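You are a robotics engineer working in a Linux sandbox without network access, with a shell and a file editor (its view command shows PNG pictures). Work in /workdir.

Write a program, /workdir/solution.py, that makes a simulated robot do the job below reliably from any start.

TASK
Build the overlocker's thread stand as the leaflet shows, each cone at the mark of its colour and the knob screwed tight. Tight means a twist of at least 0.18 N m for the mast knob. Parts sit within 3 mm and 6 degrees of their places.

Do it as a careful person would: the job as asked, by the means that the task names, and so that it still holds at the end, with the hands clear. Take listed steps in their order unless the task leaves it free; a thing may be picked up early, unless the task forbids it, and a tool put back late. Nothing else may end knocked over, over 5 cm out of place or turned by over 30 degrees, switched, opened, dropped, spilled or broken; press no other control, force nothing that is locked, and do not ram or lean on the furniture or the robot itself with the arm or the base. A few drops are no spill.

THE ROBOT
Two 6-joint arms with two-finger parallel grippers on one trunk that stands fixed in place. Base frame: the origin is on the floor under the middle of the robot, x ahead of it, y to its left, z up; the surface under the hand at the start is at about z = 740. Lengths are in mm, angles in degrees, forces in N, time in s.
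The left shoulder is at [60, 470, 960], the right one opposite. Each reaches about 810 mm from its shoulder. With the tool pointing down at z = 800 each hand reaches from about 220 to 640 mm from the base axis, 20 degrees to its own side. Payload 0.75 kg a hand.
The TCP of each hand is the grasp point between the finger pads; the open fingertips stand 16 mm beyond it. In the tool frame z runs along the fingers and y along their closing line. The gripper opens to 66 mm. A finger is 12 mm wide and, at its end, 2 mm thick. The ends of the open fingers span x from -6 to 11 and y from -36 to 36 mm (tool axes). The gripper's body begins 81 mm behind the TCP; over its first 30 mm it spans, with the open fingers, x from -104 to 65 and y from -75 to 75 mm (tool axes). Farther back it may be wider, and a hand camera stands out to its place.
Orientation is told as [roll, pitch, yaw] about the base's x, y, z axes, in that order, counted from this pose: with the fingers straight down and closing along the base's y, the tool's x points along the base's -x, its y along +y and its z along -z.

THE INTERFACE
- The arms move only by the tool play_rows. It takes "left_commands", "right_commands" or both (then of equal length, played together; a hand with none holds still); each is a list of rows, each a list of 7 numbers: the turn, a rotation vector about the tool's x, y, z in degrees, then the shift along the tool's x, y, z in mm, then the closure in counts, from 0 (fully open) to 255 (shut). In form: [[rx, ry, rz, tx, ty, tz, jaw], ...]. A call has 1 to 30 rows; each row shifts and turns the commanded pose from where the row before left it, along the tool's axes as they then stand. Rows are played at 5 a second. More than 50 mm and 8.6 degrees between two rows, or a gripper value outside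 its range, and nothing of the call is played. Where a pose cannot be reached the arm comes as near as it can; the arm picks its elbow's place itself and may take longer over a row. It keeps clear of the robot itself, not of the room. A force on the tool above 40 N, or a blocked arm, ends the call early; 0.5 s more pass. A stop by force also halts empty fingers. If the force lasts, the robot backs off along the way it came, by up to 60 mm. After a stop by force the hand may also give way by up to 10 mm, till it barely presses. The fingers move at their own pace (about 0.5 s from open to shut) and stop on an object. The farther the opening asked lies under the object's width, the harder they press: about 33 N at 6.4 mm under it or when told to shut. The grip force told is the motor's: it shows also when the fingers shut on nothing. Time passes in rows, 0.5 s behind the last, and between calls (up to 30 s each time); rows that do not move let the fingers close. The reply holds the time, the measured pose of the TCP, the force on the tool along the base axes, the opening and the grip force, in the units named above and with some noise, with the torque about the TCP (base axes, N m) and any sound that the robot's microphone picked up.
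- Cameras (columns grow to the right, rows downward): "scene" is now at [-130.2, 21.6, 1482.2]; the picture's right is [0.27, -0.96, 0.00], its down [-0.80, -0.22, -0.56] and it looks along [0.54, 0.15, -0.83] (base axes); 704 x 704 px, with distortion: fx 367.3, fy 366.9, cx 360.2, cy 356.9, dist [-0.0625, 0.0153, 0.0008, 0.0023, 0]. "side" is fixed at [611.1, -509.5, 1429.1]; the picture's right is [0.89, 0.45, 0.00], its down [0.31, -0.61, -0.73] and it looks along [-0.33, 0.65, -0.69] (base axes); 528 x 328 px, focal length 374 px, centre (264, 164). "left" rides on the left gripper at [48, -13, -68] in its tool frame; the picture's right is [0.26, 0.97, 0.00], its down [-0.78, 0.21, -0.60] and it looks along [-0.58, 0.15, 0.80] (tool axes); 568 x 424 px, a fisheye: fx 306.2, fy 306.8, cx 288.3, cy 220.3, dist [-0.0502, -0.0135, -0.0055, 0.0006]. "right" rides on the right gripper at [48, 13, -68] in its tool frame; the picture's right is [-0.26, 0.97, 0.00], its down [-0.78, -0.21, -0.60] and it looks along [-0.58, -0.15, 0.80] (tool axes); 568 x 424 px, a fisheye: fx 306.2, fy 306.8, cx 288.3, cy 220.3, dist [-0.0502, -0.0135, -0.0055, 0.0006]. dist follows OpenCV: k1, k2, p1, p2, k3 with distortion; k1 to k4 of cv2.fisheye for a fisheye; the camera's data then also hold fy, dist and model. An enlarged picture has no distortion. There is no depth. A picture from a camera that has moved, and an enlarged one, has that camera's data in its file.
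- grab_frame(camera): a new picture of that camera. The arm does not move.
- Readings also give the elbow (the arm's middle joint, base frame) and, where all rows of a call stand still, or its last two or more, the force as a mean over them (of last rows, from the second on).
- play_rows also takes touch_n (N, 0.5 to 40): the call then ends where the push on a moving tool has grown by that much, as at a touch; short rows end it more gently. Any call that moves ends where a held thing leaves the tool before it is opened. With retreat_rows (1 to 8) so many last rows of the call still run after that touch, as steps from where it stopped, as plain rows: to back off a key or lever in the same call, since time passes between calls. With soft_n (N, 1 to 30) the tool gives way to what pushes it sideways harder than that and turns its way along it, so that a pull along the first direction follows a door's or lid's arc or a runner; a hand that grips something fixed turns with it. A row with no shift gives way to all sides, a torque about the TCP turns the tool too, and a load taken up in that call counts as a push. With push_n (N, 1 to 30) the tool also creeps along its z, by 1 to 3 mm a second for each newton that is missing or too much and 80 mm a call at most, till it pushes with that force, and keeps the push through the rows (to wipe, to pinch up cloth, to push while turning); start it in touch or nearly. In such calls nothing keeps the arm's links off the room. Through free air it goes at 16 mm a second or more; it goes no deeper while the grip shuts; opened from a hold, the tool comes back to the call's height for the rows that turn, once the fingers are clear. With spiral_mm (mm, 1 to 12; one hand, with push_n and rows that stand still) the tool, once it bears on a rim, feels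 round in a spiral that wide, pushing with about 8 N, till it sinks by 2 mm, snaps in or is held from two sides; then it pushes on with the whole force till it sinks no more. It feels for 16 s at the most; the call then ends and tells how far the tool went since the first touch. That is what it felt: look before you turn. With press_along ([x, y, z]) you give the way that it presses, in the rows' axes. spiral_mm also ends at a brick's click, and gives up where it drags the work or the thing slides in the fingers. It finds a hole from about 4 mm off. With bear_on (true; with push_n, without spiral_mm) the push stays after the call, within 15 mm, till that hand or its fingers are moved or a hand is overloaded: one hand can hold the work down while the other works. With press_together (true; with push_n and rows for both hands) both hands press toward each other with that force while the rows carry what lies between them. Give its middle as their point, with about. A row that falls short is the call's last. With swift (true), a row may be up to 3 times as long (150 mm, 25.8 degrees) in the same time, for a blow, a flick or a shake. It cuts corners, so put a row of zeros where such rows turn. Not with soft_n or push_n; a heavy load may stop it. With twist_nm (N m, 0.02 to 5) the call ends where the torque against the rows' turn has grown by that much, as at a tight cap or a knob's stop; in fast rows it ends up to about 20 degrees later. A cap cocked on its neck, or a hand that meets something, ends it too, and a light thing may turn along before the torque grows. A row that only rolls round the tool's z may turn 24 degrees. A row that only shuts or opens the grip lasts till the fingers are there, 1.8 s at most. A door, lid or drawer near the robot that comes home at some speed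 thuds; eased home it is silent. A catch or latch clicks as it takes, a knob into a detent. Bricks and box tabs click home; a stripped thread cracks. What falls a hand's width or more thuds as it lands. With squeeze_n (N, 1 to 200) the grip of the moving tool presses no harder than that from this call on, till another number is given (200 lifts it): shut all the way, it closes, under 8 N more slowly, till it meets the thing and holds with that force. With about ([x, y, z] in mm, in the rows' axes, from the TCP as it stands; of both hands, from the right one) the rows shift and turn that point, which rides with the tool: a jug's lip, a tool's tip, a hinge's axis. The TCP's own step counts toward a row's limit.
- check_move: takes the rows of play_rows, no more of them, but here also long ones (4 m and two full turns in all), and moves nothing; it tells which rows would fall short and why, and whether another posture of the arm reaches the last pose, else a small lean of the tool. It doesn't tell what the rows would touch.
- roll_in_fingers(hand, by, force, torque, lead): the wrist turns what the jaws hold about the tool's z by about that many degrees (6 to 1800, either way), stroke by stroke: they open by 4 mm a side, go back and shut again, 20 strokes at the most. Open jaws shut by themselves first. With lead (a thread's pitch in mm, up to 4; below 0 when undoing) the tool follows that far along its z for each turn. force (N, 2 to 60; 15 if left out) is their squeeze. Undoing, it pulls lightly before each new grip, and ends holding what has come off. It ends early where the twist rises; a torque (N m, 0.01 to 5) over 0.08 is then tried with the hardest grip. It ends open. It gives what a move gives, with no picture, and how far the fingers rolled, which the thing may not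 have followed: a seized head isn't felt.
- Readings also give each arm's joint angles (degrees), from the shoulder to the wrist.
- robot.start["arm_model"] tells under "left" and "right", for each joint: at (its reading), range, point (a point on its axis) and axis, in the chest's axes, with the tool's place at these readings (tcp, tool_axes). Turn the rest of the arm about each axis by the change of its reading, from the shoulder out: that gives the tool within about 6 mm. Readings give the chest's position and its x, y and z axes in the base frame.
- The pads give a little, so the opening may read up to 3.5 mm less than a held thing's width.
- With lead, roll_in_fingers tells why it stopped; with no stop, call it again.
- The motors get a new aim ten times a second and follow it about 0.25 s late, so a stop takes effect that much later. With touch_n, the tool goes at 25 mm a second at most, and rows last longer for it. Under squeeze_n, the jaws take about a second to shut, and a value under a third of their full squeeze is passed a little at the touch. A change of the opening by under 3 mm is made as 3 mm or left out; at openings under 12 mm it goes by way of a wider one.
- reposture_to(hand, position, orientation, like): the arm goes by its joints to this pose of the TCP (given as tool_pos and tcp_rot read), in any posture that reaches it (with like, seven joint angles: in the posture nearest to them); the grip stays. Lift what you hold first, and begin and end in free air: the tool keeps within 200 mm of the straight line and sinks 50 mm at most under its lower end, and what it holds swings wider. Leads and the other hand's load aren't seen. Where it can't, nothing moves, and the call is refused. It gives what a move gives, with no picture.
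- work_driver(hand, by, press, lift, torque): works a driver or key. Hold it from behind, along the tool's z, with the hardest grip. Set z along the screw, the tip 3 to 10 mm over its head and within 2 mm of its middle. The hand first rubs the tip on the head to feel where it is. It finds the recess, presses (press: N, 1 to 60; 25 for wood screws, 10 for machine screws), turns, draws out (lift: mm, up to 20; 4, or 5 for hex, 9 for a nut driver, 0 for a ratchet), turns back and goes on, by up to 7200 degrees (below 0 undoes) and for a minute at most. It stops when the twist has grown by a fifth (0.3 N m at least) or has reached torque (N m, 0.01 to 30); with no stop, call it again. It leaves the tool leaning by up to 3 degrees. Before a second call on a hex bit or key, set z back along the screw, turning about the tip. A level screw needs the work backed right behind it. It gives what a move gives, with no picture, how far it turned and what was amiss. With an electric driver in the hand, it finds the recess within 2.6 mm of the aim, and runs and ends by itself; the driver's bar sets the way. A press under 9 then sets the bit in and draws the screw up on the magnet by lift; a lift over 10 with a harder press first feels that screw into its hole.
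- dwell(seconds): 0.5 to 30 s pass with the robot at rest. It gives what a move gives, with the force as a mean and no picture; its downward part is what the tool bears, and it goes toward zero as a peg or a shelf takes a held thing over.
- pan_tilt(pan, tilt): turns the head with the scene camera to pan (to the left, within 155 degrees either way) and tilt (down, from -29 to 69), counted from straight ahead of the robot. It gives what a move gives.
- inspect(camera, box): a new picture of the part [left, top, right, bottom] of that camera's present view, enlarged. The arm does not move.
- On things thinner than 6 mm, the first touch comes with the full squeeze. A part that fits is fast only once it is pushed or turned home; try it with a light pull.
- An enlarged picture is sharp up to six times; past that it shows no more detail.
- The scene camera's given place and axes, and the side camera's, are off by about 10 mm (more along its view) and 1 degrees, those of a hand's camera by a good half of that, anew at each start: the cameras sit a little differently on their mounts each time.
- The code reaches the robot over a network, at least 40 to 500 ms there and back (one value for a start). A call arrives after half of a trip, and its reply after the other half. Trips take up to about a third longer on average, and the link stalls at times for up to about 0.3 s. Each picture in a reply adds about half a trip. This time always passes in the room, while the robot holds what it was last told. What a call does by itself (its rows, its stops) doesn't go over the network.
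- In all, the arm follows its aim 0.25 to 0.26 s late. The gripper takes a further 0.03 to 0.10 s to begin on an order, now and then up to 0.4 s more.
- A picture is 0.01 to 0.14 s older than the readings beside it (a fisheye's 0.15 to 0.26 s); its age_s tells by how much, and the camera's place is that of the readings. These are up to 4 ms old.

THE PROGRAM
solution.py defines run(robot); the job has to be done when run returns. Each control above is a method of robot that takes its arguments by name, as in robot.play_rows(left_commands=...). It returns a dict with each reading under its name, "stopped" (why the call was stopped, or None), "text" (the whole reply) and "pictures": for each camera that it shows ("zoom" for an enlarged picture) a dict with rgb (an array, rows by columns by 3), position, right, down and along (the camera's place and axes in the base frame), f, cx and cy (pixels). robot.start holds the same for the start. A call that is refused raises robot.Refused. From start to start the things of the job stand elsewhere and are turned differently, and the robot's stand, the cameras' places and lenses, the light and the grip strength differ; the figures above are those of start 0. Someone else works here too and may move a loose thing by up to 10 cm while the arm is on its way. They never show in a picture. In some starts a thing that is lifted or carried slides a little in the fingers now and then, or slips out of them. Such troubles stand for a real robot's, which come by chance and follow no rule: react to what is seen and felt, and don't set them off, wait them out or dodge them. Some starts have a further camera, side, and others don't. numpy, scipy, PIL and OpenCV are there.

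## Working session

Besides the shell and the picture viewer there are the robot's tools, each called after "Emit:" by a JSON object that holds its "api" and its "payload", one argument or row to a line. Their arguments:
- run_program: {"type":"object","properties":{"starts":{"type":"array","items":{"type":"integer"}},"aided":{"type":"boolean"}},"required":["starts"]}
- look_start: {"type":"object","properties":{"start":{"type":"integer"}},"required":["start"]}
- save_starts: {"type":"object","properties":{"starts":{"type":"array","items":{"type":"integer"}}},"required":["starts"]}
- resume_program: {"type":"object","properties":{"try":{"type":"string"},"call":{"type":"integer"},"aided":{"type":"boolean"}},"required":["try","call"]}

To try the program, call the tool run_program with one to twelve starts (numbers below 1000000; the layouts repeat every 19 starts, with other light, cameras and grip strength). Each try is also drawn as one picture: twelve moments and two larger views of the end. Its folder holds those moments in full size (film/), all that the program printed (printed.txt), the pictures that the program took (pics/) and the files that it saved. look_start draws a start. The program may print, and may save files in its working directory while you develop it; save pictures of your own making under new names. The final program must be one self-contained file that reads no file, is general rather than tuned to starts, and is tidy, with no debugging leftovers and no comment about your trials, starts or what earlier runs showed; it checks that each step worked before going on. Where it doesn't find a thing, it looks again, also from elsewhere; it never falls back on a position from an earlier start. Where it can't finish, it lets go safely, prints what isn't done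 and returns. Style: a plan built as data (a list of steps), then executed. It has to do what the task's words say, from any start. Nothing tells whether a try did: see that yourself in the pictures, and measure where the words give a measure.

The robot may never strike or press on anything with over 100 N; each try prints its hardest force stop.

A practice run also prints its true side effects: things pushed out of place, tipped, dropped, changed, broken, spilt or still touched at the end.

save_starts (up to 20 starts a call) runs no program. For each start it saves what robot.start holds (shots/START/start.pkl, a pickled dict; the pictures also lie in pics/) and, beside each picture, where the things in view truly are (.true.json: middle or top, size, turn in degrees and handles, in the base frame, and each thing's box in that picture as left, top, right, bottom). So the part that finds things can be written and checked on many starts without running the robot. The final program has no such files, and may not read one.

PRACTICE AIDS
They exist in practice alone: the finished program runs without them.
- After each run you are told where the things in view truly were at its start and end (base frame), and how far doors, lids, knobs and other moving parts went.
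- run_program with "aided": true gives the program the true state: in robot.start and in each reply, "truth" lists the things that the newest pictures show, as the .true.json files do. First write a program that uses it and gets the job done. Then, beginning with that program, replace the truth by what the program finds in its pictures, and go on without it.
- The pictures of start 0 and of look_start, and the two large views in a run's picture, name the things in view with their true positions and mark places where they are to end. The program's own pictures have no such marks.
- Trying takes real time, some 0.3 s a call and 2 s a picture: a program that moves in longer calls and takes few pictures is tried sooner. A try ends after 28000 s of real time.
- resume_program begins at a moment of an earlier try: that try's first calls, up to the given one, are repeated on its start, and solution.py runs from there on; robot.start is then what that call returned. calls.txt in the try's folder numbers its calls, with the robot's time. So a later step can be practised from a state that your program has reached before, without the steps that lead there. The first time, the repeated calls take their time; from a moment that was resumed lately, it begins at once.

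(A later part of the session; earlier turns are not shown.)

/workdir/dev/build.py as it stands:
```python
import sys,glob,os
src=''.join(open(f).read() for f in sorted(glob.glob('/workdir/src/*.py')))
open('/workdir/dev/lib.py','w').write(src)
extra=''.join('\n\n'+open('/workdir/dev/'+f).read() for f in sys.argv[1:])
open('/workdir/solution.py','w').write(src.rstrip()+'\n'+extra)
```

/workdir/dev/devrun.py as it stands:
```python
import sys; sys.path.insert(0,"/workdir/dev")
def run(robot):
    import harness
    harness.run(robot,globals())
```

```bash
cd /workdir/dev; for k in "insert" "cone" "mast" ; do echo $k; grep -h "measure.*$k" ../runs/02[6-9]*/notes.txt | awk '{print $NF}' | tr -d ']' | sort -n | awk '$1>5 && $1<72' | tr '\n' ' '; echo; done; grep -n "SPINDLE_TOP\|SOCKET_TOP" ../src/c_shapes.py | head; cat ../src/c_shapes.py | sed -n 1,200p
```

```text
insert
21.1 22.1 60.3 60.3 60.7 60.7 60.8 60.9 60.9 61.1 61.2 61.2 61.2 61.3 61.3 61.4 61.4 61.4 61.5 61.5 61.5 61.6 61.6 61.6 61.7 61.7 61.8 61.8 61.8 61.8 61.8 61.9 61.9 61.9 61.9 62.1 62.1 62.1 62.2 62.2 62.3 62.3 62.3 62.3 62.3 62.3 62.3 62.3 62.4 62.4 62.4 62.4 62.4 62.4 62.5 62.5 62.6 62.6 62.6 62.6 62.7 62.7 62.7 62.7 62.8 62.8 62.8 62.8 62.8 62.8 62.8 62.8 62.8 62.8 62.9 62.9 62.9 63.1 63.1 63.1 63.1 63.2 63.2 63.2 63.2 63.2 63.3 63.3 63.3 63.3 63.4 63.4 63.5 63.5 63.5 63.6 63.6 63.6 63.7 63.8 63.9 63.9 64.1 64.1 64.2 64.2 64.2 64.4 64.6 64.7 64.7 64.8 64.8 64.9 64.9 65.4 65.5 65.8 66.7 66.9 68.7 68.8 69.5 
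cone
21.2 24.7 35.5 36.4 39.7 39.8 39.9 40.1 40.7 41.1 41.5 41.6 41.8 41.9 42.2 42.3 42.3 42.3 43.1 43.5 43.5 43.6 43.8 44.4 57.3 58.8 59.8 59.8 60.2 60.4 60.5 60.5 60.5 60.6 60.7 60.8 60.8 60.9 61.1 61.1 61.2 61.2 61.2 61.3 61.3 61.3 61.5 61.5 61.5 61.6 61.6 61.7 61.7 61.7 61.7 61.7 61.7 61.7 61.8 61.8 61.8 61.9 61.9 61.9 62.1 62.1 62.1 62.1 62.1 62.1 62.1 62.2 62.2 62.2 62.2 62.3 62.3 62.4 62.4 62.4 62.4 62.4 62.5 62.5 62.5 62.5 62.5 62.6 62.6 62.6 62.6 62.6 62.7 62.7 62.7 62.7 62.7 62.7 62.7 62.7 62.8 62.8 62.8 62.8 62.8 62.8 62.8 62.9 62.9 62.9 63.1 63.1 63.1 63.1 63.1 63.2 63.2 63.3 63.3 63.3 63.4 63.5 63.5 63.5 63.6 63.6 63.6 63.6 63.7 63.9 63.9 63.9 64.1 64.1 64.2 64.6 64.8 65.1 65.1 65.1 67.6 68.7 
mast
6.9 8.7 19.8 20.7 21.3 21.5 21.5 21.5 21.6 21.6 21.7 21.7 21.8 21.8 21.8 21.9 21.9 21.9 21.9 22.1 22.4 22.5 22.7 23.2 23.4 23.5 23.9 24.1 24.4 26.4 26.8 27.5 28.3 28.7 28.8 29.1 29.2 29.2 29.2 29.4 29.5 29.5 29.8 29.8 29.9 29.9 29.9 30.6 31.2 33.2 33.8 34.1 35.6 36.4 36.9 38.2 38.4 38.8 38.8 38.9 38.9 39.5 39.6 40.4 40.4 40.5 40.6 40.8 40.9 41.2 41.4 41.4 41.5 41.6 41.6 41.7 41.9 41.9 41.9 41.9 42.1 42.1 42.2 42.2 42.3 42.3 42.5 42.6 42.7 42.8 42.8 42.9 43.2 43.2 43.5 43.6 44.6 44.7 44.7 44.8 45.5 46.5 47.3 48.2 51.4 
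88:SPINDLE_TOP, SOCKET_TOP, BOARD_TOP, TABLE_TOP = 70.0, 30.0, -14.0, -23.0
97:POSTS = Prism([((0, 0, SOCKET_TOP / 2), (11.5, 11.5, SOCKET_TOP / 2))]
98:              + [((0, y, SPINDLE_TOP / 2), (3, 3, SPINDLE_TOP / 2)) for y in SPINDLES])
116:    pieces = [rectangle(SOCKET_TOP * Z, (6.4, 6.4), (5, 5), DARK),
117:              rectangle(SOCKET_TOP * Z, (11.35, 11.35), (4, 4), BRIGHT),
121:                   flanks(eye, y * Y, (15, 2.95), (SPINDLE_TOP - 3, 2.95), 5),
122:                   arc(y * Y + (SPINDLE_TOP - 1) * Z, 2.7, 3, ANY, heading(eye - y * Y) + 120, 120)]
# ---------------------------------------------------------------- shapes

def box_distance(beyond):
    return np.linalg.norm(np.maximum(beyond, 0), axis=-1) + np.minimum(beyond.max(-1), 0)


class Lathe:
    """A round part. Its profile runs from foot to top as (height, radius, contrast of the face above)."""

    def __init__(self, foot, profile, bores):
        self.levels = np.array([row[:2] for row in profile], float)
        self.paints = [foot] + [row[2] for row in profile]
        self.bores = bores
        self.height, self.radius = self.levels.max(0)
        rise, growth = np.diff(self.levels, axis=0).T
        self.slopes = np.vstack([[0, -1], unit(np.c_[rise, -growth]), [0, 1]])
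        heights = np.linspace(0, self.height, int(self.height / 9) + 2)
        self.hull = np.vstack([r * ring(24) + z * Z for z, r in self.levels])
        self.skin = np.vstack([self.radius_at(z) * ring(24) + z * Z for z in heights])
        self.middle, self.half = self.height / 2 * Z, np.array([self.radius, self.radius, self.height / 2])

    def radius_at(self, z):
        return np.interp(z, *self.levels.T)

    def distance(self, points):
        r, z = np.hypot(points[..., 0], points[..., 1]), points[..., 2]
        return box_distance(np.stack([r - self.radius_at(z), np.abs(z - self.height / 2) - self.height / 2], -1))

    def outline(self, eye):
        pieces = []
        for k, (z, r) in enumerate(self.levels):
            rows = arc(z * Z, r, int(r * 1.5) + 12)
            sight = unit(eye - rows[:, :3])
            radial = np.cross(rows[:, 3:6], Z)
            below, above = [((a * radial + b * Z) * sight).sum(1) for a, b in self.slopes[k:k + 2]]
            rows[:, 6:] = np.outer(above > 0, self.paints[k + 1]) - np.outer(below > 0, self.paints[k])
            crease = (above > 0) & (below > 0)
            keep = (np.maximum(above, below) > 0.03) & (~crease | rows[:, 6:].any(1))
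            pieces.append(rows[keep])
        for lower, upper, paint in zip(self.levels, self.levels[1:], self.paints[1:]):
            if upper[0] - lower[0] > 10:
                pieces.append(flanks(eye, np.zeros(3), lower, upper, int((upper[0] - lower[0]) / 4), paint))
        for z, facing, (radius, contrast) in zip((0, self.height), (-1, 1), self.bores):
            if facing * unit(eye - z * Z)[2] > 0.2:
                pieces.append(arc(z * Z, radius, int(radius) + 12, facing * contrast))
        rows = np.vstack(pieces)
        rays = rows[:, :3] + np.multiply.outer((4, 8, 14, 22), unit(eye - rows[:, :3]))
        return rows[self.distance(rays).min(0) > -0.3]


class Prism:
    """A thing made of boxes (centre, half sizes); outline gives its edges for an eye."""

    def __init__(self, boxes, outline=None):
        self.boxes, self.outline = np.array(boxes, float), outline
        corners = np.vstack([centre + half * grid(*[(-1, 1)] * 3) for centre, half in self.boxes])
        self.middle, self.half = (corners.max(0) + corners.min(0)) / 2, np.ptp(corners, axis=0) / 2
        self.height = corners[:, 2].max()

    @cached_property
    def skin(self):
        return np.vstack([centre + grid(*[np.linspace(-h, h, int(h / 4) + 2) for h in half])
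                          for centre, half in self.boxes])

    @property
    def hull(self):
        return self.skin

    def distance(self, points):
        return np.min([box_distance(np.abs(points - centre) - half) for centre, half in self.boxes], axis=0)


def box_outline(eye, centre, half, paint=ANY):
    """A box's silhouette, and its creases too where no contrast is expected."""
    pieces = [np.zeros((0, 9))]
    faces = [sign * axis for axis in np.eye(3) for sign in (1, -1)]
    facing = [unit(eye - centre - half * face) @ face for face in faces]
    for (a, seen), (b, other) in product(zip(faces, facing), repeat=2):
        if a @ b == 0 and seen > 0 and (other < 0 or 0.15 < other < seen and not paint.any()):
            middle, reach = centre + half * (a + b), half * np.cross(a, b)
            pieces.append(line(middle - reach, middle + reach, int(size(reach) / 5) + 4, paint, 1.5 / (size(reach) + 5)))
    return np.vstack(pieces)


# The stand's frame lies in the middle of its base's top, with the colour marks towards -x.
STAND_HEIGHT = 763.0
SPINDLES = (123.0, 48.0, -48.0, -123.0)
SPINDLE_TOP, SOCKET_TOP, BOARD_TOP, TABLE_TOP = 70.0, 30.0, -14.0, -23.0
MARKS = grid((-37,), SPINDLES, (0.8,))
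BOARD_CENTRE, BOARD_HALF = np.array([-65.0, 0.0, BOARD_TOP]), np.array([160.0, 390.0])
HUES = {"yellow": 48, "green": 122, "red": 0, "blue": 222}
TINTS = {"yellow": np.array([0.5, 0.3, -0.8]), "green": np.array([-0.45, 0.8, -0.35]),
         "red": np.array([0.8, -0.4, -0.4]), "blue": np.array([-0.6, -0.2, 0.8])}

BASE = Prism([((0, 0, -7), (47, 162, 7))])
GROUND = Prism([(BOARD_CENTRE - 20 * Z, (*BOARD_HALF, 20)), ((0, 0, TABLE_TOP - 200), (900, 1500, 200)), *BASE.boxes])
POSTS = Prism([((0, 0, SOCKET_TOP / 2), (11.5, 11.5, SOCKET_TOP / 2))]
              + [((0, y, SPINDLE_TOP / 2), (3, 3, SPINDLE_TOP / 2)) for y in SPINDLES])
RESTS = Prism([((x, y, BOARD_TOP + 5), (16, 6, 5)) for x in (-105, -177) for y in (-70, 70)])
WALL = Prism([((0, 835, 400), (900, 200, 500))])
LEAFLET, LEAFLET_POSE = Prism([((40, 0, 160), (40, 235, 160))]), pose(rot(18 * Y), (115, 0, TABLE_TOP))

# The robot's own platform, and the foot and the turret of an arm that stands on it.
PLATFORM = Prism([((-20, 0, 822), (199, 640, 15))])
FOOT, TURRET = [Lathe(ANY, [(0, r, ANY), (height, r, ANY)], []) for r, height in ((118, 53), (60, 180))]
ROBOT = [(PLATFORM, np.eye(4))] + [(shape, shift((60, y, 837))) for shape in (FOOT, TURRET) for y in (470, -470)]


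def far_edges(eye, rim):
    """Those points of a level rim that are seen across the face within."""
    return rim[(unit(eye - rim[:, :3]) * np.cross(Z, rim[:, 3:6])).sum(1) > -0.03]


def base_outline(eye, colours):
    """The marks, the socket, the spindles and the far edges of the base."""
    pieces = [rectangle(SOCKET_TOP * Z, (6.4, 6.4), (5, 5), DARK),
              rectangle(SOCKET_TOP * Z, (11.35, 11.35), (4, 4), BRIGHT),
              far_edges(eye, rectangle(-0.6 * Z, (46.8, 161.7), (8, 30), BRIGHT, 14.2, 3))]
    for y, mark, colour in zip(SPINDLES, MARKS, colours):
        pieces += [rectangle(mark, (4.85, 16), (0, 6), TINTS[colour] + DARK, 4.85, 3),
                   flanks(eye, y * Y, (15, 2.95), (SPINDLE_TOP - 3, 2.95), 5),
                   arc(y * Y + (SPINDLE_TOP - 1) * Z, 2.7, 3, ANY, heading(eye - y * Y) + 120, 120)]
    return np.vstack(pieces)


def stand_outline(eye, colours, slid=np.eye(4)):
    """The base, which may have slid from its first place, and the far edges of the board."""
    base = base_outline(at(inv(slid), eye), colours)
    board = far_edges(eye, rectangle(BOARD_CENTRE, BOARD_HALF, (12, 24), np.array([-0.7, -0.3, 0])))
    return np.vstack([np.c_[at(slid, base[:, :3]), base[:, 3:6] @ slid[:3, :3].T, base[:, 6:]], board])


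def cone_shape(tint):
    return Lathe(ANY, [(0, 26.3, ANY), (10, 26.3, tint), (15.5, 28.5, tint), (90, 20, tint), (96, 13.7, ANY),
                       (105, 12.1, ANY)], [(24, ANY), (9.7, DARK)])


def mast_outline(eye):
    """The shaft without the edges behind the tenon, the tenon with its chamfer, and the stud."""
    shaft = box_outline(eye, 96 * Z, np.array([5.95, 5.95, 94]))
    tenon = box_outline(eye, 194.8 * Z, np.array([3.9, 3.9, 4.8]))
    outward = shaft[:, :3] * (np.abs(shaft[:, 3:6]) < 0.5) * (1, 1, 0)
    hidden = (shaft[:, 2] > 189) & (((eye - shaft[:, :3]) * outward).sum(1) < 0)
    face = rot(90 * round(heading(eye) / 90) * Z)
    chamfer = [line(face @ (r, -r, z), face @ (r, r, z), 6, ANY, 0.15) for r, z in ((3.9, 199.6), (2.6, 201.5))]
    return np.vstack([shaft[~hidden], *[tenon[np.abs(tenon[:, 5]) > 0.5]] * 2, *chamfer,
                      flanks(eye, np.zeros(3), (203, 2.9), (212, 2.9), 8)])


def bar_outline(eye):
    eyelets = [arc(y * Y + 12.3 * Z, r, 10, contrast) for y in SPINDLES for r, contrast in ((5.3, BRIGHT), (2.5, DARK))]
    return np.vstack([box_outline(eye, *BAR.boxes[0], DARK), *eyelets * int(eye[2] >= 12)])


PAD = Lathe(ANY, [(0, 26, ANY), (1, 27, ANY), (8, 27, ANY), (9, 26, ANY)], [(3.4, DARK)] * 2)
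INSERT = Lathe(ANY, [(0, 21.5, ANY), (38.5, 17.5, ANY), (40, 16.55, BRIGHT)], [(3.55, DARK)] * 2)
KNOB = Lathe(TINTS["red"], [(z, r, TINTS["red"]) for z, r in ((0, 9), (6, 14.6), (18, 14.6), (20, 12.7))],
             [(3, DARK)])
MAST = Prism([((0, 0, 96), (6, 6, 94)), ((0, 0, 201.5), (4, 4, 11.5))], mast_outline)
BAR = Prism([((0, 0, 6), (10, 135, 6))], bar_outline)

# The gripper, in the tool's frame. A finger's sections are (z, least x, most x, inner y, outer y).
OPEN = 66.0
FINGER = np.array([(16, -1.5, 8.5, 0, 2), (0, -7.5, 12.5, 1.3, 8), (-20, -15.5, 17.5, 3.3, 17.5),
                   (-40, -23.5, 26, 5.5, 25.5), (-50, -26, 29, 6, 28), (-73, -19, 21, 7, 28)])
BODY = np.vstack([np.c_[grid((-7, 9), span(65, 13), (-86,)), np.full(22, 15)],
                  [(53, -13, -81, 13), (53, 13, -81, 13), (34, 0, -85, 10), (-30, 0, -97, 14),
                   (-55, 0, -122, 22), (-86, 0, -116, 32), (-5, 0, -120, 32), (0, 0, -160, 42)]])


def finger_points(width, side):
    heights = np.linspace(16, -73, 16)
    sections = np.array([np.interp(-heights, -FINGER[:, 0], column) for column in FINGER[:, 1:].T]).T
    return np.vstack([grid(np.linspace(x0, x1, int((x1 - x0) / 9) + 2), side * (width / 2 + np.array(ys)), (z,))
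                      for z, (x0, x1, *ys) in zip(heights, sections)])


def as_balls(points):
    return np.c_[points, np.zeros(len(points))]


def gripper_balls(width):
    """The gripper as balls (x, y, z, radius)."""
    return np.vstack([as_balls(finger_points(width, side)) for side in (1, -1)] + [BODY])


def finger_outline(width):
    pieces = []
    for side in (1, -1):
        edge = np.array([[14.1, 14.8, -14], [8.5, 0.3, 16], [-1.5, -0.1, 15], [-15.8, 4.0, -24]])
        edge = ((edge + width / 2 * Y) * [1, side, 1])[::side]
        pieces += [line(a, b, count, DARK, margin)
                   for a, b, count, margin in zip(edge, edge[1:], (10, 5, 10), (0.12, 0.25, 0.12))]
    return np.vstack(pieces)
```

```bash
cd /workdir/dev; cat opts.py; python3 build.py devrun.py
```

```text
STOP=99
```

Emit:
{"api": "run_program", "payload": {
  "starts": [199,200,201,202,203,204,205,206,207,208,209,225],
  "aided": true
}}

```text
start 199: the program ran to its end; ended at 1155 s after 746 calls; force stops 0; side effects: none; picture: runs/030_start199/film.png
truly, at the start (base frame, mm): foam pad middle [392.0, -13.0, 753.0], turned -67.0 degrees; centring insert middle [386.0, -223.0, 769.0], turned -84.0 degrees; yellow overlock cone middle [542.0, 395.0, 801.0], turned -90.0 degrees; foam pad middle [507.0, -155.0, 753.0], turned 100.0 degrees; centring insert middle [492.0, -254.0, 765.0], turned 104.0 degrees; green overlock cone middle [510.0, 637.0, 763.0], turned -8.0 degrees; foam pad middle [475.0, -80.0, 753.0], turned -90.0 degrees; centring insert middle [317.0, -60.0, 769.0], turned -90.0 degrees; red overlock cone middle [591.0, 498.0, 801.0], turned 19.0 degrees; foam pad middle [580.0, -249.0, 750.0], turned -12.0 degrees; centring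 insert middle [376.0, -154.0, 769.0], turned -170.0 degrees; blue overlock cone middle [443.0, 462.0, 801.0], turned 104.0 degrees; square mast middle [402.0, 154.0, 765.0], turned 177.0 degrees; thread guide bar middle [330.0, 155.0, 765.0], turned -90.0 degrees; mast knob middle [395.0, 332.0, 759.0], turned 139.0 degrees; thread stand board middle [442.0, 155.0, 749.0], turned -90.0 degrees
truly, at the end (base frame, mm): foam pad middle [507.0, 278.0, 767.0], turned 86.0 degrees; centring insert middle [507.0, 107.0, 792.0], turned 25.0 degrees; yellow overlock cone middle [508.0, 278.0, 824.0], turned -150.0 degrees; foam pad middle [507.0, 107.0, 767.0], turned 145.0 degrees; centring insert middle [507.0, 31.0, 792.0], turned -120.0 degrees; green overlock cone middle [508.0, 202.0, 824.0], turned -43.0 degrees; foam pad middle [508.0, 203.0, 767.0], turned 30.0 degrees; centring insert middle [507.0, 278.0, 792.0], turned -60.0 degrees; red overlock cone middle [507.0, 107.0, 824.0], turned -25.0 degrees; foam pad middle [507.0, 32.0, 767.0], turned -60.0 degrees; centring insert middle [508.0, 203.0, 792.0], turned -19.0 degrees; blue overlock cone middle [508.0, 32.0, 824.0], turned -151.0 degrees; square mast middle [507.0, 155.0, 869.0], turned 3.0 degrees; thread guide bar middle [507.0, 155.0, 959.0], turned 95.0 degrees; mast knob middle [507.0, 155.0, 975.0], turned -169.0 degrees

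start 200: the program ran to its end; ended at 1070 s after 578 calls; force stops 0; side effects: none; picture: runs/030_start200/film.png
truly, at the start (base frame, mm): foam pad middle [505.0, -193.0, 753.0], turned 80.0 degrees; centring insert middle [285.0, -263.0, 769.0], turned -35.0 degrees; yellow overlock cone middle [479.0, 334.0, 801.0], turned 1.0 degrees; foam pad middle [505.0, -271.0, 753.0], turned 86.0 degrees; centring insert middle [292.0, -195.0, 769.0], turned -90.0 degrees; green overlock cone middle [392.0, 452.0, 801.0], turned -150.0 degrees; foam pad middle [387.0, -125.0, 753.0], turned 175.0 degrees; centring insert middle [252.0, -90.0, 769.0], turned -90.0 degrees; red overlock cone middle [588.0, 466.0, 764.0], turned -29.0 degrees; foam pad middle [407.0, -206.0, 753.0], turned 20.0 degrees; centring insert middle [217.0, -195.0, 769.0], turned -90.0 degrees; blue overlock cone middle [357.0, 365.0, 801.0], turned 87.0 degrees; square mast middle [302.0, 104.0, 765.0], turned 176.0 degrees; thread guide bar middle [230.0, 105.0, 765.0], turned -90.0 degrees; mast knob middle [302.0, 246.0, 759.0], turned 179.0 degrees; thread stand base middle [407.0, 105.0, 791.0], turned -90.0 degrees
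truly, at the end (base frame, mm): foam pad middle [407.0, 56.0, 767.0], turned 150.0 degrees; centring insert middle [407.0, -18.0, 792.0], turned 85.0 degrees; yellow overlock cone middle [406.0, 228.0, 824.0], turned 16.0 degrees; foam pad middle [407.0, -19.0, 767.0], turned 131.0 degrees; centring insert middle [407.0, 57.0, 792.0], turned 28.0 degrees; green overlock cone middle [406.0, 153.0, 824.0], turned 118.0 degrees; foam pad middle [406.0, 228.0, 767.0], turned 1.0 degrees; centring insert middle [406.0, 228.0, 792.0], turned -60.0 degrees; red overlock cone middle [406.0, 57.0, 824.0], turned -158.0 degrees; foam pad middle [407.0, 153.0, 767.0], turned -72.0 degrees; centring insert middle [406.0, 153.0, 792.0], turned -46.0 degrees; blue overlock cone middle [406.0, -18.0, 824.0], turned -18.0 degrees; square mast middle [407.0, 105.0, 869.0], turned 3.0 degrees; thread guide bar middle [407.0, 105.0, 959.0], turned -93.0 degrees; mast knob middle [407.0, 105.0, 975.0], turned 127.0 degrees; ribbon reel middle [567.0, -610.0, 749.0], turned -75.0 degrees

start 201: the program ran to its end; ended at 1070 s after 553 calls; force stops 0; side effects: none; picture: runs/030_start201/film.png
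truly, at the start (base frame, mm): foam pad middle [473.0, 42.0, 753.0], turned 28.0 degrees; centring insert middle [299.0, 138.0, 769.0], turned 162.0 degrees; yellow overlock cone middle [372.0, 514.0, 801.0], turned -94.0 degrees; foam pad middle [467.0, -88.0, 753.0], turned 117.0 degrees; centring insert middle [390.0, -6.0, 769.0], turned 61.0 degrees; green overlock cone middle [295.0, 683.0, 801.0], turned -71.0 degrees; foam pad middle [303.0, 11.0, 753.0], turned 152.0 degrees; centring insert middle [217.0, 90.0, 769.0], turned -90.0 degrees; red overlock cone middle [391.0, 618.0, 801.0], turned 71.0 degrees; foam pad middle [360.0, -83.0, 753.0], turned 70.0 degrees; centring insert middle [217.0, 5.0, 769.0], turned -90.0 degrees; blue overlock cone middle [278.0, 588.0, 801.0], turned 174.0 degrees; square mast middle [302.0, 304.0, 765.0], turned 178.0 degrees; thread guide bar middle [230.0, 305.0, 765.0], turned -90.0 degrees; mast knob middle [260.0, 478.0, 759.0], turned -39.0 degrees; thread stand base middle [407.0, 305.0, 791.0], turned -90.0 degrees
truly, at the end (base frame, mm): foam pad middle [407.0, 353.0, 767.0], turned -90.0 degrees; centring insert middle [407.0, 428.0, 792.0], turned -135.0 degrees; yellow overlock cone middle [407.0, 427.0, 824.0], turned -154.0 degrees; foam pad middle [406.0, 182.0, 767.0], turned -45.0 degrees; centring insert middle [407.0, 182.0, 792.0], turned 75.0 degrees; green overlock cone middle [407.0, 353.0, 824.0], turned -157.0 degrees; foam pad middle [407.0, 428.0, 767.0], turned 105.0 degrees; centring insert middle [406.0, 353.0, 792.0], turned -150.0 degrees; red overlock cone middle [406.0, 257.0, 824.0], turned 14.0 degrees; foam pad middle [406.0, 257.0, 767.0], turned -93.0 degrees; centring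 insert middle [407.0, 256.0, 792.0], turned -151.0 degrees; blue overlock cone middle [406.0, 182.0, 824.0], turned 84.0 degrees; square mast middle [407.0, 305.0, 869.0], turned 3.0 degrees; thread guide bar middle [407.0, 305.0, 959.0], turned -93.0 degrees; mast knob middle [407.0, 305.0, 975.0], turned -150.0 degrees; thread stand base middle [407.0, 305.0, 791.0], turned -90.0 degrees
truly, parts that move: white sample box left lid wing turns from 90 (shut) to 0 (open) degrees: 0 at the start, 0 to 0 on the way, 0 at the end

start 202: the program ran to its end; ended at 1322 s after 793 calls; force stops 0; side effects: none; picture: runs/030_start202/film.png
truly, at the start (base frame, mm): foam pad middle [494.0, -59.0, 753.0], turned -75.0 degrees; centring insert middle [295.0, -87.0, 769.0], turned 148.0 degrees; yellow overlock cone middle [496.0, 509.0, 801.0], turned 75.0 degrees; foam pad middle [514.0, -151.0, 751.0], turned -179.0 degrees; centring insert middle [292.0, -172.0, 769.0], turned 165.0 degrees; green overlock cone middle [325.0, 677.0, 763.0], turned 30.0 degrees; foam pad middle [375.0, -30.0, 753.0], turned -90.0 degrees; centring insert middle [275.0, 12.0, 769.0], turned -11.0 degrees; red overlock cone middle [468.0, 686.0, 763.0], turned -170.0 degrees; foam pad middle [375.0, -120.0, 753.0], turned -90.0 degrees; centring insert middle [374.0, -202.0, 765.0], turned 98.0 degrees; blue overlock cone middle [307.0, 456.0, 801.0], turned -92.0 degrees; square mast middle [302.0, 204.0, 765.0], turned 175.0 degrees; thread guide bar middle [230.0, 205.0, 765.0], turned -90.0 degrees; mast knob middle [241.0, 450.0, 759.0], turned 96.0 degrees; thread stand base middle [407.0, 205.0, 791.0], turned -90.0 degrees
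truly, at the end (base frame, mm): foam pad middle [407.0, 156.0, 767.0], turned 29.0 degrees; centring insert middle [407.0, 252.0, 792.0], turned 27.0 degrees; yellow overlock cone middle [407.0, 327.0, 824.0], turned 60.0 degrees; foam pad middle [406.0, 81.0, 767.0], turned -149.0 degrees; centring insert middle [406.0, 156.0, 792.0], turned 120.0 degrees; green overlock cone middle [406.0, 251.0, 824.0], turned -106.0 degrees; foam pad middle [407.0, 327.0, 767.0], turned 105.0 degrees; centring insert middle [407.0, 327.0, 792.0], turned 19.0 degrees; red overlock cone middle [405.0, 155.0, 824.0], turned 149.0 degrees; foam pad middle [407.0, 252.0, 767.0], turned 13.0 degrees; centring insert middle [406.0, 81.0, 792.0], turned -126.0 degrees; blue overlock cone middle [406.0, 82.0, 824.0], turned -152.0 degrees; square mast middle [407.0, 204.0, 869.0], turned 2.0 degrees; thread guide bar middle [407.0, 204.0, 959.0], turned -94.0 degrees; mast knob middle [407.0, 204.0, 975.0], turned -38.0 degrees; thread stand base middle [407.0, 204.0, 791.0], turned -90.0 degrees

start 203: the program ran to its end; ended at 1148 s after 588 calls; force stops 0; side effects: none; picture: runs/030_start203/film.png
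truly, at the start (base frame, mm): foam pad middle [560.0, 42.0, 751.0], turned -55.0 degrees; centring insert middle [311.0, -77.0, 769.0], turned 135.0 degrees; yellow overlock cone middle [495.0, 520.0, 801.0], turned 98.0 degrees; foam pad middle [539.0, -52.0, 753.0], turned 149.0 degrees; centring insert middle [342.0, 5.0, 769.0], turned -90.0 degrees; green overlock cone middle [375.0, 777.0, 763.0], turned -160.0 degrees; foam pad middle [425.0, 70.0, 753.0], turned -90.0 degrees; centring insert middle [267.0, 90.0, 769.0], turned -90.0 degrees; red overlock cone middle [472.0, 644.0, 801.0], turned 164.0 degrees; foam pad middle [430.0, -87.0, 753.0], turned 94.0 degrees; centring insert middle [267.0, 5.0, 769.0], turned -90.0 degrees; blue overlock cone middle [397.0, 545.0, 801.0], turned -90.0 degrees; square mast middle [352.0, 304.0, 765.0], turned 176.0 degrees; thread guide bar middle [280.0, 305.0, 765.0], turned -90.0 degrees; mast knob middle [306.0, 506.0, 759.0], turned 30.0 degrees; thread stand board middle [392.0, 305.0, 749.0], turned -90.0 degrees
truly, at the end (base frame, mm): foam pad middle [457.0, 353.0, 767.0], turned 50.0 degrees; centring insert middle [457.0, 181.0, 792.0], turned 164.0 degrees; yellow overlock cone middle [458.0, 428.0, 824.0], turned 69.0 degrees; foam pad middle [457.0, 182.0, 767.0], turned -119.0 degrees; centring insert middle [457.0, 257.0, 792.0], turned -75.0 degrees; green overlock cone middle [458.0, 351.0, 824.0], turned 136.0 degrees; foam pad middle [457.0, 427.0, 767.0], turned -60.0 degrees; centring insert middle [457.0, 428.0, 792.0], turned -59.0 degrees; red overlock cone middle [458.0, 256.0, 824.0], turned 105.0 degrees; foam pad middle [457.0, 257.0, 767.0], turned 63.0 degrees; centring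 insert middle [457.0, 352.0, 792.0], turned -120.0 degrees; blue overlock cone middle [457.0, 181.0, 824.0], turned -166.0 degrees; square mast middle [457.0, 305.0, 869.0], turned 2.0 degrees; thread guide bar middle [457.0, 305.0, 959.0], turned -93.0 degrees; mast knob middle [457.0, 305.0, 975.0], turned 172.0 degrees; thread stand board middle [392.0, 305.0, 749.0], turned -90.0 degrees
truly, parts that move: white sample box left lid wing turns from 90 (shut) to 0 (open) degrees: 0 at the start, 0 to 0 on the way, 0 at the end

start 204: the program ran to its end; ended at 1202 s after 688 calls; force stops 1, the hardest at 40 N; side effects: none; picture: runs/030_start204/film.png
truly, at the start (base frame, mm): foam pad middle [566.0, -111.0, 750.0], turned -89.0 degrees; centring insert middle [342.0, -60.0, 769.0], turned -90.0 degrees; yellow overlock cone middle [508.0, 374.0, 801.0], turned -141.0 degrees; foam pad middle [556.0, -189.0, 752.0], turned 103.0 degrees; centring insert middle [325.0, -144.0, 769.0], turned 8.0 degrees; green overlock cone middle [368.0, 523.0, 801.0], turned 17.0 degrees; foam pad middle [425.0, -80.0, 753.0], turned -90.0 degrees; centring insert middle [312.0, -252.0, 765.0], turned -7.0 degrees; red overlock cone middle [513.0, 639.0, 763.0], turned 171.0 degrees; foam pad middle [405.0, -216.0, 753.0], turned -153.0 degrees; centring insert middle [267.0, -145.0, 769.0], turned -90.0 degrees; blue overlock cone middle [381.0, 390.0, 801.0], turned 24.0 degrees; square mast middle [352.0, 154.0, 765.0], turned 176.0 degrees; thread guide bar middle [280.0, 155.0, 765.0], turned -90.0 degrees; mast knob middle [310.0, 329.0, 759.0], turned 17.0 degrees; thread stand board middle [392.0, 155.0, 749.0], turned -90.0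 degrees
truly, at the end (base frame, mm): foam pad middle [458.0, 106.0, 767.0], turned -152.0 degrees; centring insert middle [458.0, 278.0, 792.0], turned -60.0 degrees; yellow overlock cone middle [459.0, 278.0, 824.0], turned -110.0 degrees; foam pad middle [457.0, 32.0, 767.0], turned -165.0 degrees; centring insert middle [458.0, 107.0, 792.0], turned -51.0 degrees; green overlock cone middle [459.0, 202.0, 824.0], turned -42.0 degrees; foam pad middle [458.0, 278.0, 767.0], turned -149.0 degrees; centring insert middle [457.0, 32.0, 792.0], turned 174.0 degrees; red overlock cone middle [458.0, 108.0, 824.0], turned 121.0 degrees; foam pad middle [458.0, 203.0, 767.0], turned -46.0 degrees; centring insert middle [458.0, 203.0, 792.0], turned -105.0 degrees; blue overlock cone middle [457.0, 33.0, 824.0], turned -80.0 degrees; square mast middle [458.0, 155.0, 869.0], turned 3.0 degrees; thread guide bar middle [458.0, 155.0, 959.0], turned -93.0 degrees; mast knob middle [458.0, 155.0, 975.0], turned -51.0 degrees; thread stand board middle [392.0, 155.0, 749.0], turned -90.0 degrees

start 205: the program ran to its end; ended at 929 s after 585 calls; force stops 0; side effects: none; picture: runs/030_start205/film.png
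truly, at the start (base frame, mm): foam pad middle [435.0, -16.0, 753.0], turned 105.0 degrees; centring insert middle [290.0, -25.0, 769.0], turned -11.0 degrees; yellow overlock cone middle [460.0, 416.0, 801.0], turned -164.0 degrees; foam pad middle [464.0, -193.0, 751.0], turned -168.0 degrees; centring insert middle [272.0, -94.0, 769.0], turned -46.0 degrees; green overlock cone middle [389.0, 580.0, 801.0], turned -34.0 degrees; foam pad middle [294.0, 52.0, 753.0], turned 14.0 degrees; centring insert middle [217.0, -10.0, 769.0], turned -90.0 degrees; red overlock cone middle [493.0, 527.0, 801.0], turned 57.0 degrees; foam pad middle [477.0, -107.0, 753.0], turned -164.0 degrees; centring insert middle [291.0, -172.0, 769.0], turned 20.0 degrees; blue overlock cone middle [320.0, 457.0, 801.0], turned -110.0 degrees; square mast middle [302.0, 204.0, 765.0], turned 178.0 degrees; thread guide bar middle [230.0, 205.0, 765.0], turned -90.0 degrees; mast knob middle [285.0, 344.0, 759.0], turned 4.0 degrees; thread stand base middle [407.0, 205.0, 791.0], turned -90.0 degrees
truly, at the end (base frame, mm): foam pad middle [407.0, 252.0, 767.0], turned 16.0 degrees; centring insert middle [407.0, 253.0, 792.0], turned 18.0 degrees; yellow overlock cone middle [407.0, 328.0, 824.0], turned 136.0 degrees; foam pad middle [407.0, 82.0, 767.0], turned 16.0 degrees; centring insert middle [407.0, 157.0, 792.0], turned -46.0 degrees; green overlock cone middle [407.0, 252.0, 824.0], turned -108.0 degrees; foam pad middle [407.0, 327.0, 767.0], turned 15.0 degrees; centring insert middle [407.0, 327.0, 792.0], turned -105.0 degrees; red overlock cone middle [407.0, 156.0, 824.0], turned 12.0 degrees; foam pad middle [407.0, 157.0, 767.0], turned -149.0 degrees;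 centring insert middle [407.0, 81.0, 792.0], turned 166.0 degrees; blue overlock cone middle [408.0, 80.0, 824.0], turned -169.0 degrees; square mast middle [407.0, 205.0, 869.0], turned 3.0 degrees; thread guide bar middle [407.0, 205.0, 959.0], turned -92.0 degrees; mast knob middle [407.0, 205.0, 975.0], turned -50.0 degrees; ribbon reel middle [567.0, -510.0, 749.0], turned -75.0 degrees

start 206: the program ran to its end; ended at 1197 s after 712 calls; force stops 0; side effects: none; picture: runs/030_start206/film.png
truly, at the start (base frame, mm): foam pad middle [293.0, 11.0, 753.0], turned -125.0 degrees; centring insert middle [298.0, -159.0, 769.0], turned 40.0 degrees; yellow overlock cone middle [464.0, 415.0, 801.0], turned -13.0 degrees; foam pad middle [506.0, -108.0, 752.0], turned 18.0 degrees; centring insert middle [395.0, -201.0, 765.0], turned -164.0 degrees; green overlock cone middle [266.0, 494.0, 801.0], turned -174.0 degrees; foam pad middle [353.0, -71.0, 753.0], turned -173.0 degrees; centring insert middle [217.0, -10.0, 769.0], turned -90.0 degrees; red overlock cone middle [379.0, 548.0, 801.0], turned -16.0 degrees; foam pad middle [450.0, -27.0, 753.0], turned 89.0 degrees; centring insert middle [217.0, -95.0, 769.0], turned -90.0 degrees; blue overlock cone middle [347.0, 445.0, 801.0], turned -90.0 degrees; square mast middle [302.0, 204.0, 765.0], turned 177.0 degrees; thread guide bar middle [230.0, 205.0, 765.0], turned -90.0 degrees; mast knob middle [247.0, 425.0, 759.0], turned -90.0 degrees; thread stand base middle [407.0, 205.0, 791.0], turned -90.0 degrees
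truly, at the end (base frame, mm): foam pad middle [408.0, 328.0, 767.0], turned -166.0 degrees; centring insert middle [408.0, 157.0, 792.0], turned 1.0 degrees; yellow overlock cone middle [408.0, 328.0, 824.0], turned -73.0 degrees; foam pad middle [407.0, 83.0, 767.0], turned 57.0 degrees; centring insert middle [407.0, 82.0, 792.0], turned -29.0 degrees; green overlock cone middle [407.0, 254.0, 824.0], turned 171.0 degrees; foam pad middle [407.0, 253.0, 767.0], turned -58.0 degrees; centring insert middle [408.0, 328.0, 792.0], turned -105.0 degrees; red overlock cone middle [408.0, 157.0, 824.0], turned -89.0 degrees; foam pad middle [408.0, 157.0, 767.0], turned -136.0 degrees; centring insert middle [408.0, 253.0, 792.0], turned 165.0 degrees; blue overlock cone middle [407.0, 82.0, 824.0], turned -134.0 degrees; square mast middle [407.0, 205.0, 869.0], turned 2.0 degrees; thread guide bar middle [407.0, 205.0, 959.0], turned -93.0 degrees; mast knob middle [407.0, 205.0, 975.0], turned -143.0 degrees; thread stand base middle [407.0, 205.0, 791.0], turned -90.0 degrees

start 207: the program ran to its end; ended at 1236 s after 685 calls; force stops 0; side effects: none; picture: runs/030_start207/film.png
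truly, at the start (base frame, mm): foam pad middle [512.0, 70.0, 753.0], turned -90.0 degrees; centring insert middle [322.0, 131.0, 769.0], turned -80.0 degrees; yellow overlock cone middle [481.0, 543.0, 801.0], turned 109.0 degrees; foam pad middle [568.0, -35.0, 750.0], turned 170.0 degrees; centring insert middle [345.0, -23.0, 769.0], turned 95.0 degrees; green overlock cone middle [400.0, 672.0, 801.0], turned -4.0 degrees; foam pad middle [418.0, 87.0, 753.0], turned -6.0 degrees; centring insert middle [347.0, -102.0, 765.0], turned -7.0 degrees; red overlock cone middle [492.0, 640.0, 801.0], turned -90.0 degrees; foam pad middle [475.0, -91.0, 752.0], turned 133.0 degrees; centring insert middle [267.0, 5.0, 769.0], turned -90.0 degrees; blue overlock cone middle [397.0, 545.0, 801.0], turned -90.0 degrees; square mast middle [352.0, 304.0, 765.0], turned 178.0 degrees; thread guide bar middle [280.0, 305.0, 765.0], turned -90.0 degrees; mast knob middle [312.0, 599.0, 759.0], turned 160.0 degrees; thread stand base middle [457.0, 305.0, 791.0], turned -90.0 degrees
truly, at the end (base frame, mm): foam pad middle [458.0, 353.0, 767.0], turned 150.0 degrees; centring insert middle [458.0, 428.0, 792.0], turned -15.0 degrees; yellow overlock cone middle [459.0, 428.0, 824.0], turned 108.0 degrees; foam pad middle [457.0, 182.0, 767.0], turned 25.0 degrees; centring insert middle [457.0, 257.0, 792.0], turned 97.0 degrees; green overlock cone middle [457.0, 353.0, 824.0], turned -65.0 degrees; foam pad middle [457.0, 428.0, 767.0], turned 156.0 degrees; centring insert middle [458.0, 182.0, 792.0], turned 135.0 degrees; red overlock cone middle [456.0, 257.0, 824.0], turned -136.0 degrees; foam pad middle [458.0, 257.0, 767.0], turned -21.0 degrees; centring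 insert middle [457.0, 354.0, 792.0], turned -122.0 degrees; blue overlock cone middle [458.0, 183.0, 824.0], turned -166.0 degrees; square mast middle [457.0, 305.0, 869.0], turned 3.0 degrees; thread guide bar middle [457.0, 305.0, 959.0], turned -93.0 degrees; mast knob middle [457.0, 305.0, 975.0], turned 14.0 degrees; thread stand board middle [392.0, 305.0, 749.0], turned -90.0 degrees
truly, parts that move: white sample box left lid wing turns from 90 (shut) to 0 (open) degrees: 0 at the start, 0 to 0 on the way, 0 at the end

start 208: the program ran to its end; ended at 925 s after 517 calls; force stops 0; side effects: none; picture: runs/030_start208/film.png
truly, at the start (base frame, mm): foam pad middle [483.0, 0.0, 753.0], turned -176.0 degrees; centring insert middle [292.0, 40.0, 769.0], turned -90.0 degrees; yellow overlock cone middle [441.0, 462.0, 801.0], turned -95.0 degrees; foam pad middle [439.0, -118.0, 753.0], turned -42.0 degrees; centring insert middle [292.0, -45.0, 769.0], turned -90.0 degrees; green overlock cone middle [271.0, 614.0, 801.0], turned 60.0 degrees; foam pad middle [364.0, 12.0, 753.0], turned 147.0 degrees; centring insert middle [217.0, 40.0, 769.0], turned -90.0 degrees; red overlock cone middle [476.0, 596.0, 801.0], turned 169.0 degrees; foam pad middle [320.0, -122.0, 753.0], turned -47.0 degrees; centring insert middle [217.0, -45.0, 769.0], turned -90.0 degrees; blue overlock cone middle [344.0, 513.0, 801.0], turned 95.0 degrees; square mast middle [302.0, 254.0, 765.0], turned 178.0 degrees; thread guide bar middle [230.0, 255.0, 765.0], turned -90.0 degrees; mast knob middle [247.0, 475.0, 759.0], turned -90.0 degrees; thread stand base middle [407.0, 255.0, 791.0], turned -90.0 degrees
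truly, at the end (base frame, mm): foam pad middle [407.0, 302.0, 767.0], turned -67.0 degrees; centring insert middle [407.0, 302.0, 792.0], turned -75.0 degrees; yellow overlock cone middle [408.0, 377.0, 824.0], turned -154.0 degrees; foam pad middle [407.0, 131.0, 767.0], turned -100.0 degrees; centring insert middle [407.0, 131.0, 792.0], turned -75.0 degrees; green overlock cone middle [408.0, 302.0, 824.0], turned -29.0 degrees; foam pad middle [407.0, 377.0, 767.0], turned 73.0 degrees; centring insert middle [407.0, 377.0, 792.0], turned -105.0 degrees; red overlock cone middle [407.0, 207.0, 824.0], turned 125.0 degrees; foam pad middle [407.0, 206.0, 767.0], turned 104.0 degrees; centring insert middle [407.0, 207.0, 792.0], turned -136.0 degrees; blue overlock cone middle [408.0, 131.0, 824.0], turned 21.0 degrees; square mast middle [407.0, 255.0, 869.0], turned 3.0 degrees; thread guide bar middle [407.0, 255.0, 959.0], turned -92.0 degrees; mast knob middle [407.0, 255.0, 975.0], turned 110.0 degrees; thread stand base middle [407.0, 255.0, 791.0], turned -90.0 degrees
truly, parts that move: white sample box left lid wing turns from 90 (shut) to 0 (open) degrees: 0 at the start, 0 to 0 on the way, 0 at the end

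start 209: the program ran to its end; ended at 1113 s after 574 calls; force stops 0; side effects: none; picture: runs/030_start209/film.png
truly, at the start (base frame, mm): foam pad middle [462.0, -30.0, 753.0], turned -90.0 degrees; centring insert middle [292.0, -10.0, 769.0], turned -90.0 degrees; yellow overlock cone middle [442.0, 445.0, 801.0], turned -90.0 degrees; foam pad middle [483.0, -140.0, 753.0], turned 6.0 degrees; centring insert middle [414.0, -202.0, 765.0], turned -104.0 degrees; green overlock cone middle [354.0, 675.0, 764.0], turned 173.0 degrees; foam pad middle [375.0, -30.0, 753.0], turned -90.0 degrees; centring insert middle [217.0, -10.0, 769.0], turned -90.0 degrees; red overlock cone middle [446.0, 583.0, 801.0], turned 79.0 degrees; foam pad middle [375.0, -120.0, 753.0], turned -90.0 degrees; centring insert middle [280.0, -139.0, 769.0], turned -130.0 degrees; blue overlock cone middle [347.0, 445.0, 801.0], turned -90.0 degrees; square mast middle [302.0, 204.0, 765.0], turned 177.0 degrees; thread guide bar middle [230.0, 205.0, 765.0], turned -90.0 degrees; mast knob middle [309.0, 374.0, 759.0], turned 54.0 degrees; thread stand base middle [407.0, 205.0, 791.0], turned -90.0 degrees
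truly, at the end (base frame, mm): foam pad middle [407.0, 252.0, 767.0], turned 45.0 degrees; centring insert middle [408.0, 253.0, 792.0], turned -90.0 degrees; yellow overlock cone middle [407.0, 329.0, 824.0], turned -135.0 degrees; foam pad middle [408.0, 82.0, 767.0], turned 140.0 degrees; centring insert middle [407.0, 81.0, 792.0], turned 30.0 degrees; green overlock cone middle [407.0, 252.0, 824.0], turned 105.0 degrees; foam pad middle [407.0, 328.0, 767.0], turned 15.0 degrees; centring insert middle [407.0, 328.0, 792.0], turned -120.0 degrees; red overlock cone middle [408.0, 157.0, 824.0], turned 19.0 degrees; foam pad middle [407.0, 156.0, 767.0], turned -91.0 degrees; centring insert middle [407.0, 157.0, 792.0], turned 70.0 degrees; blue overlock cone middle [408.0, 82.0, 824.0], turned -151.0 degrees; square mast middle [407.0, 205.0, 869.0], turned -1.0 degrees; thread guide bar middle [205.0, 210.0, 761.0], turned -74.0 degrees; mast knob middle [309.0, 374.0, 759.0], turned 54.0 degrees; thread stand base middle [407.0, 205.0, 791.0], turned -90.0 degrees
the guide bar could not be fitted

start 225: the program ran to its end; ended at 923 s after 561 calls; force stops 0; side effects: none; picture: runs/030_start225/film.png
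truly, at the start (base frame, mm): foam pad middle [293.0, 11.0, 753.0], turned -125.0 degrees; centring insert middle [298.0, -159.0, 769.0], turned 40.0 degrees; yellow overlock cone middle [464.0, 415.0, 801.0], turned -13.0 degrees; foam pad middle [506.0, -108.0, 752.0], turned 18.0 degrees; centring insert middle [395.0, -201.0, 765.0], turned -164.0 degrees; green overlock cone middle [266.0, 494.0, 801.0], turned -174.0 degrees; foam pad middle [353.0, -71.0, 753.0], turned -173.0 degrees; centring insert middle [217.0, -10.0, 769.0], turned -90.0 degrees; red overlock cone middle [379.0, 548.0, 801.0], turned -16.0 degrees; foam pad middle [450.0, -27.0, 753.0], turned 89.0 degrees; centring insert middle [217.0, -95.0, 769.0], turned -90.0 degrees; blue overlock cone middle [347.0, 445.0, 801.0], turned -90.0 degrees; square mast middle [302.0, 204.0, 765.0], turned 177.0 degrees; thread guide bar middle [230.0, 205.0, 765.0], turned -90.0 degrees; mast knob middle [247.0, 425.0, 759.0], turned -90.0 degrees; thread stand board middle [342.0, 205.0, 749.0], turned -90.0 degrees
truly, at the end (base frame, mm): foam pad middle [407.0, 328.0, 767.0], turned 160.0 degrees; centring insert middle [407.0, 157.0, 792.0], turned -7.0 degrees; yellow overlock cone middle [407.0, 328.0, 824.0], turned -88.0 degrees; foam pad middle [407.0, 82.0, 767.0], turned 105.0 degrees; centring insert middle [407.0, 81.0, 792.0], turned -28.0 degrees; green overlock cone middle [408.0, 253.0, 824.0], turned 157.0 degrees; foam pad middle [407.0, 252.0, 767.0], turned -56.0 degrees; centring insert middle [407.0, 328.0, 792.0], turned -105.0 degrees; red overlock cone middle [407.0, 156.0, 824.0], turned -90.0 degrees; foam pad middle [407.0, 156.0, 767.0], turned -136.0 degrees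; centring insert middle [407.0, 252.0, 792.0], turned 165.0 degrees; blue overlock cone middle [407.0, 81.0, 824.0], turned -135.0 degrees; square mast middle [407.0, 205.0, 869.0], turned 3.0 degrees; thread guide bar middle [407.0, 205.0, 959.0], turned -93.0 degrees; mast knob middle [407.0, 205.0, 975.0], turned -103.0 degrees; thread stand base middle [407.0, 205.0, 791.0], turned -90.0 degrees
```

```bash
cd /workdir/dev; python3 rep.py 030 | cut -c1-700; python3 t47.py 030 | head -14; grep -n "STEP 13" ../runs/030_start209/notes.txt
```

```text
== 030_start199 269 69 70 58 38 46 38 47 34 70 37 36 42 38 201 ['1155 cpu 124.18']
   s0 t100 bar:LOST | s0 t146 insert:LOST | s0 t237 foam pad: the foam pad does not show in the hand | s0 t262 confirm False foam pad | s10 t803 picked False red cone | s14 t953 picked False knob | s14 t1036x2 knob: the fingers missed the knob | s14 t1127 STOP the held thing left the tool
== 030_start200 140 49 71 42 49 79 48 40 41 39 83 52 59 34 164 ['1070 cpu 91.25']
   s14 t906 picked False knob
== 030_start201 150 51 52 91 62 45 42 41 42 42 43 41 61 40 185 ['1069 cpu 98.48']
   s14 t886 picked False knob | s14 t1036 STOP the held thing left the tool
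== 030_start202 190 57 38 96 44 57 37 39 38 78 77 37 131 161 174 ['1321 cpu 171.43']
   s5 t502 centring insert: the fingers did not get to the centring insert | s6 t550 picked False centring insert | s12 t858x2 picked False mast | s13 t981x4 guide bar: there is no way to carry it | s13 t1038 bar:LOST
== 030_start203 238 45 47 53 40 49 41 41 38 90 45 45 59 40 194 ['1148 cpu 91.72']
   s0 t123 bar:LOST | s0 t195 foam pad: the foam pad does not show in the hand | s0 t226 confirm False foam pad | s14 t959 picked False knob
== 030_start204 223 83 127 86 41 35 37 56 38 36 81 44 55 34 156 ['1202 cpu 124.42']
   s0 t161 bar:LOST | s0 t282 STOP the force on the tool passed | s2 t429 foam pad: the fingers missed the foam pad | s14 t1046 picked False knob
== 030_start205 123 55 76 41 45 37 34 38 38 35 34 33 101 30 143 ['929 cpu 94.03']
   s0 t116 cone:LOST | s1 t192 pad:LOST | s1 t192 picked False foam pad | s12 t670 STOP the held thing left the tool
== 030_start206 198 40 42 251 41 39 37 46 39 37 38 39 57 33 189 ['1197 cpu 125.56']
   s3 t410x2 foam pad: the foam pad has turned in the hand | s3 t423 STOP the held thing left the tool | s7 t723 picked False centring insert | s14 t1007 picked False knob
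== 030_start207 261 54 83 117 40 39 41 43 41 36 39 38 118 39 172 ['1236 cpu 109.16']
   s3 t487 foam pad: the fingers did not get to the foam pad
== 030_start208 111 44 47 59 46 39 39 35 43 41 40 39 52 39 176 ['925 cpu 80.67']
   s14 t754 picked False knob
== 030_start209 143 42 43 52 46 44 67 45 42 76 42 42 53 ['1113 cpu 174.52']
   s6 t455 centring insert: the fingers did not get to the centring insert | s13 t814 picked False guide bar | s13 t814 DRAG [ 2.6  3.4 -2.6] | s13 t834 DRAG [-57.9  16.2  -0.6] | s13 t1086x9 guide bar: it is not to be found | s13 t1108 GAVE UP the guide bar could not be fitted
== 030_start225 123 39 40 49 39 35 36 40 36 32 35 34 46 66 204 ['923 cpu 98.22']
   s13 t654 bar:LOST | s13 t654 picked False guide bar | s13 t654 DRAG [ 0.2 -0.5 -0.6]
side left n 37 first-try 0.51 mean tries 1.7 failed 0 z of success 59.9
side right n 13 first-try 0.08 mean tries 3.5 failed 2 z of success 57.1
w 40 n 6 first-try 0.5 mean tries 1.8 failed 1 z of success 62.0
w 42 n 44 first-try 0.39 mean tries 2.2 failed 1 z of success 59.0
tilt ('left', 0) n 2 first-try 0.5 mean tries 2.0 failed 0 z of success 58.8
tilt ('left', 10) n 7 first-try 0.71 mean tries 1.3 failed 0 z of success 59.8
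tilt ('left', 20) n 18 first-try 0.56 mean tries 1.4 failed 0 z of success 60.1
tilt ('left', 30) n 7 first-try 0.29 mean tries 2.7 failed 0 z of success 60.2
tilt ('left', 40) n 3 first-try 0.33 mean tries 1.7 failed 0 z of success 59.4
tilt ('right', 10) n 1 first-try 0.0 mean tries 2.0 failed 0 z of success 59.7
tilt ('right', 20) n 1 first-try 0.0 mean tries 3.0 failed 0 z of success 55.2
tilt ('right', 30) n 9 first-try 0.11 mean tries 4.0 failed 2 z of success 57.1
tilt ('right', 40) n 2 first-try 0.0 mean tries 2.5 failed 0 z of success 57.0
left success at [ 0.   0.  59.9] [0.3 0.4 3.4]
304:806 STEP 13 call 450
```

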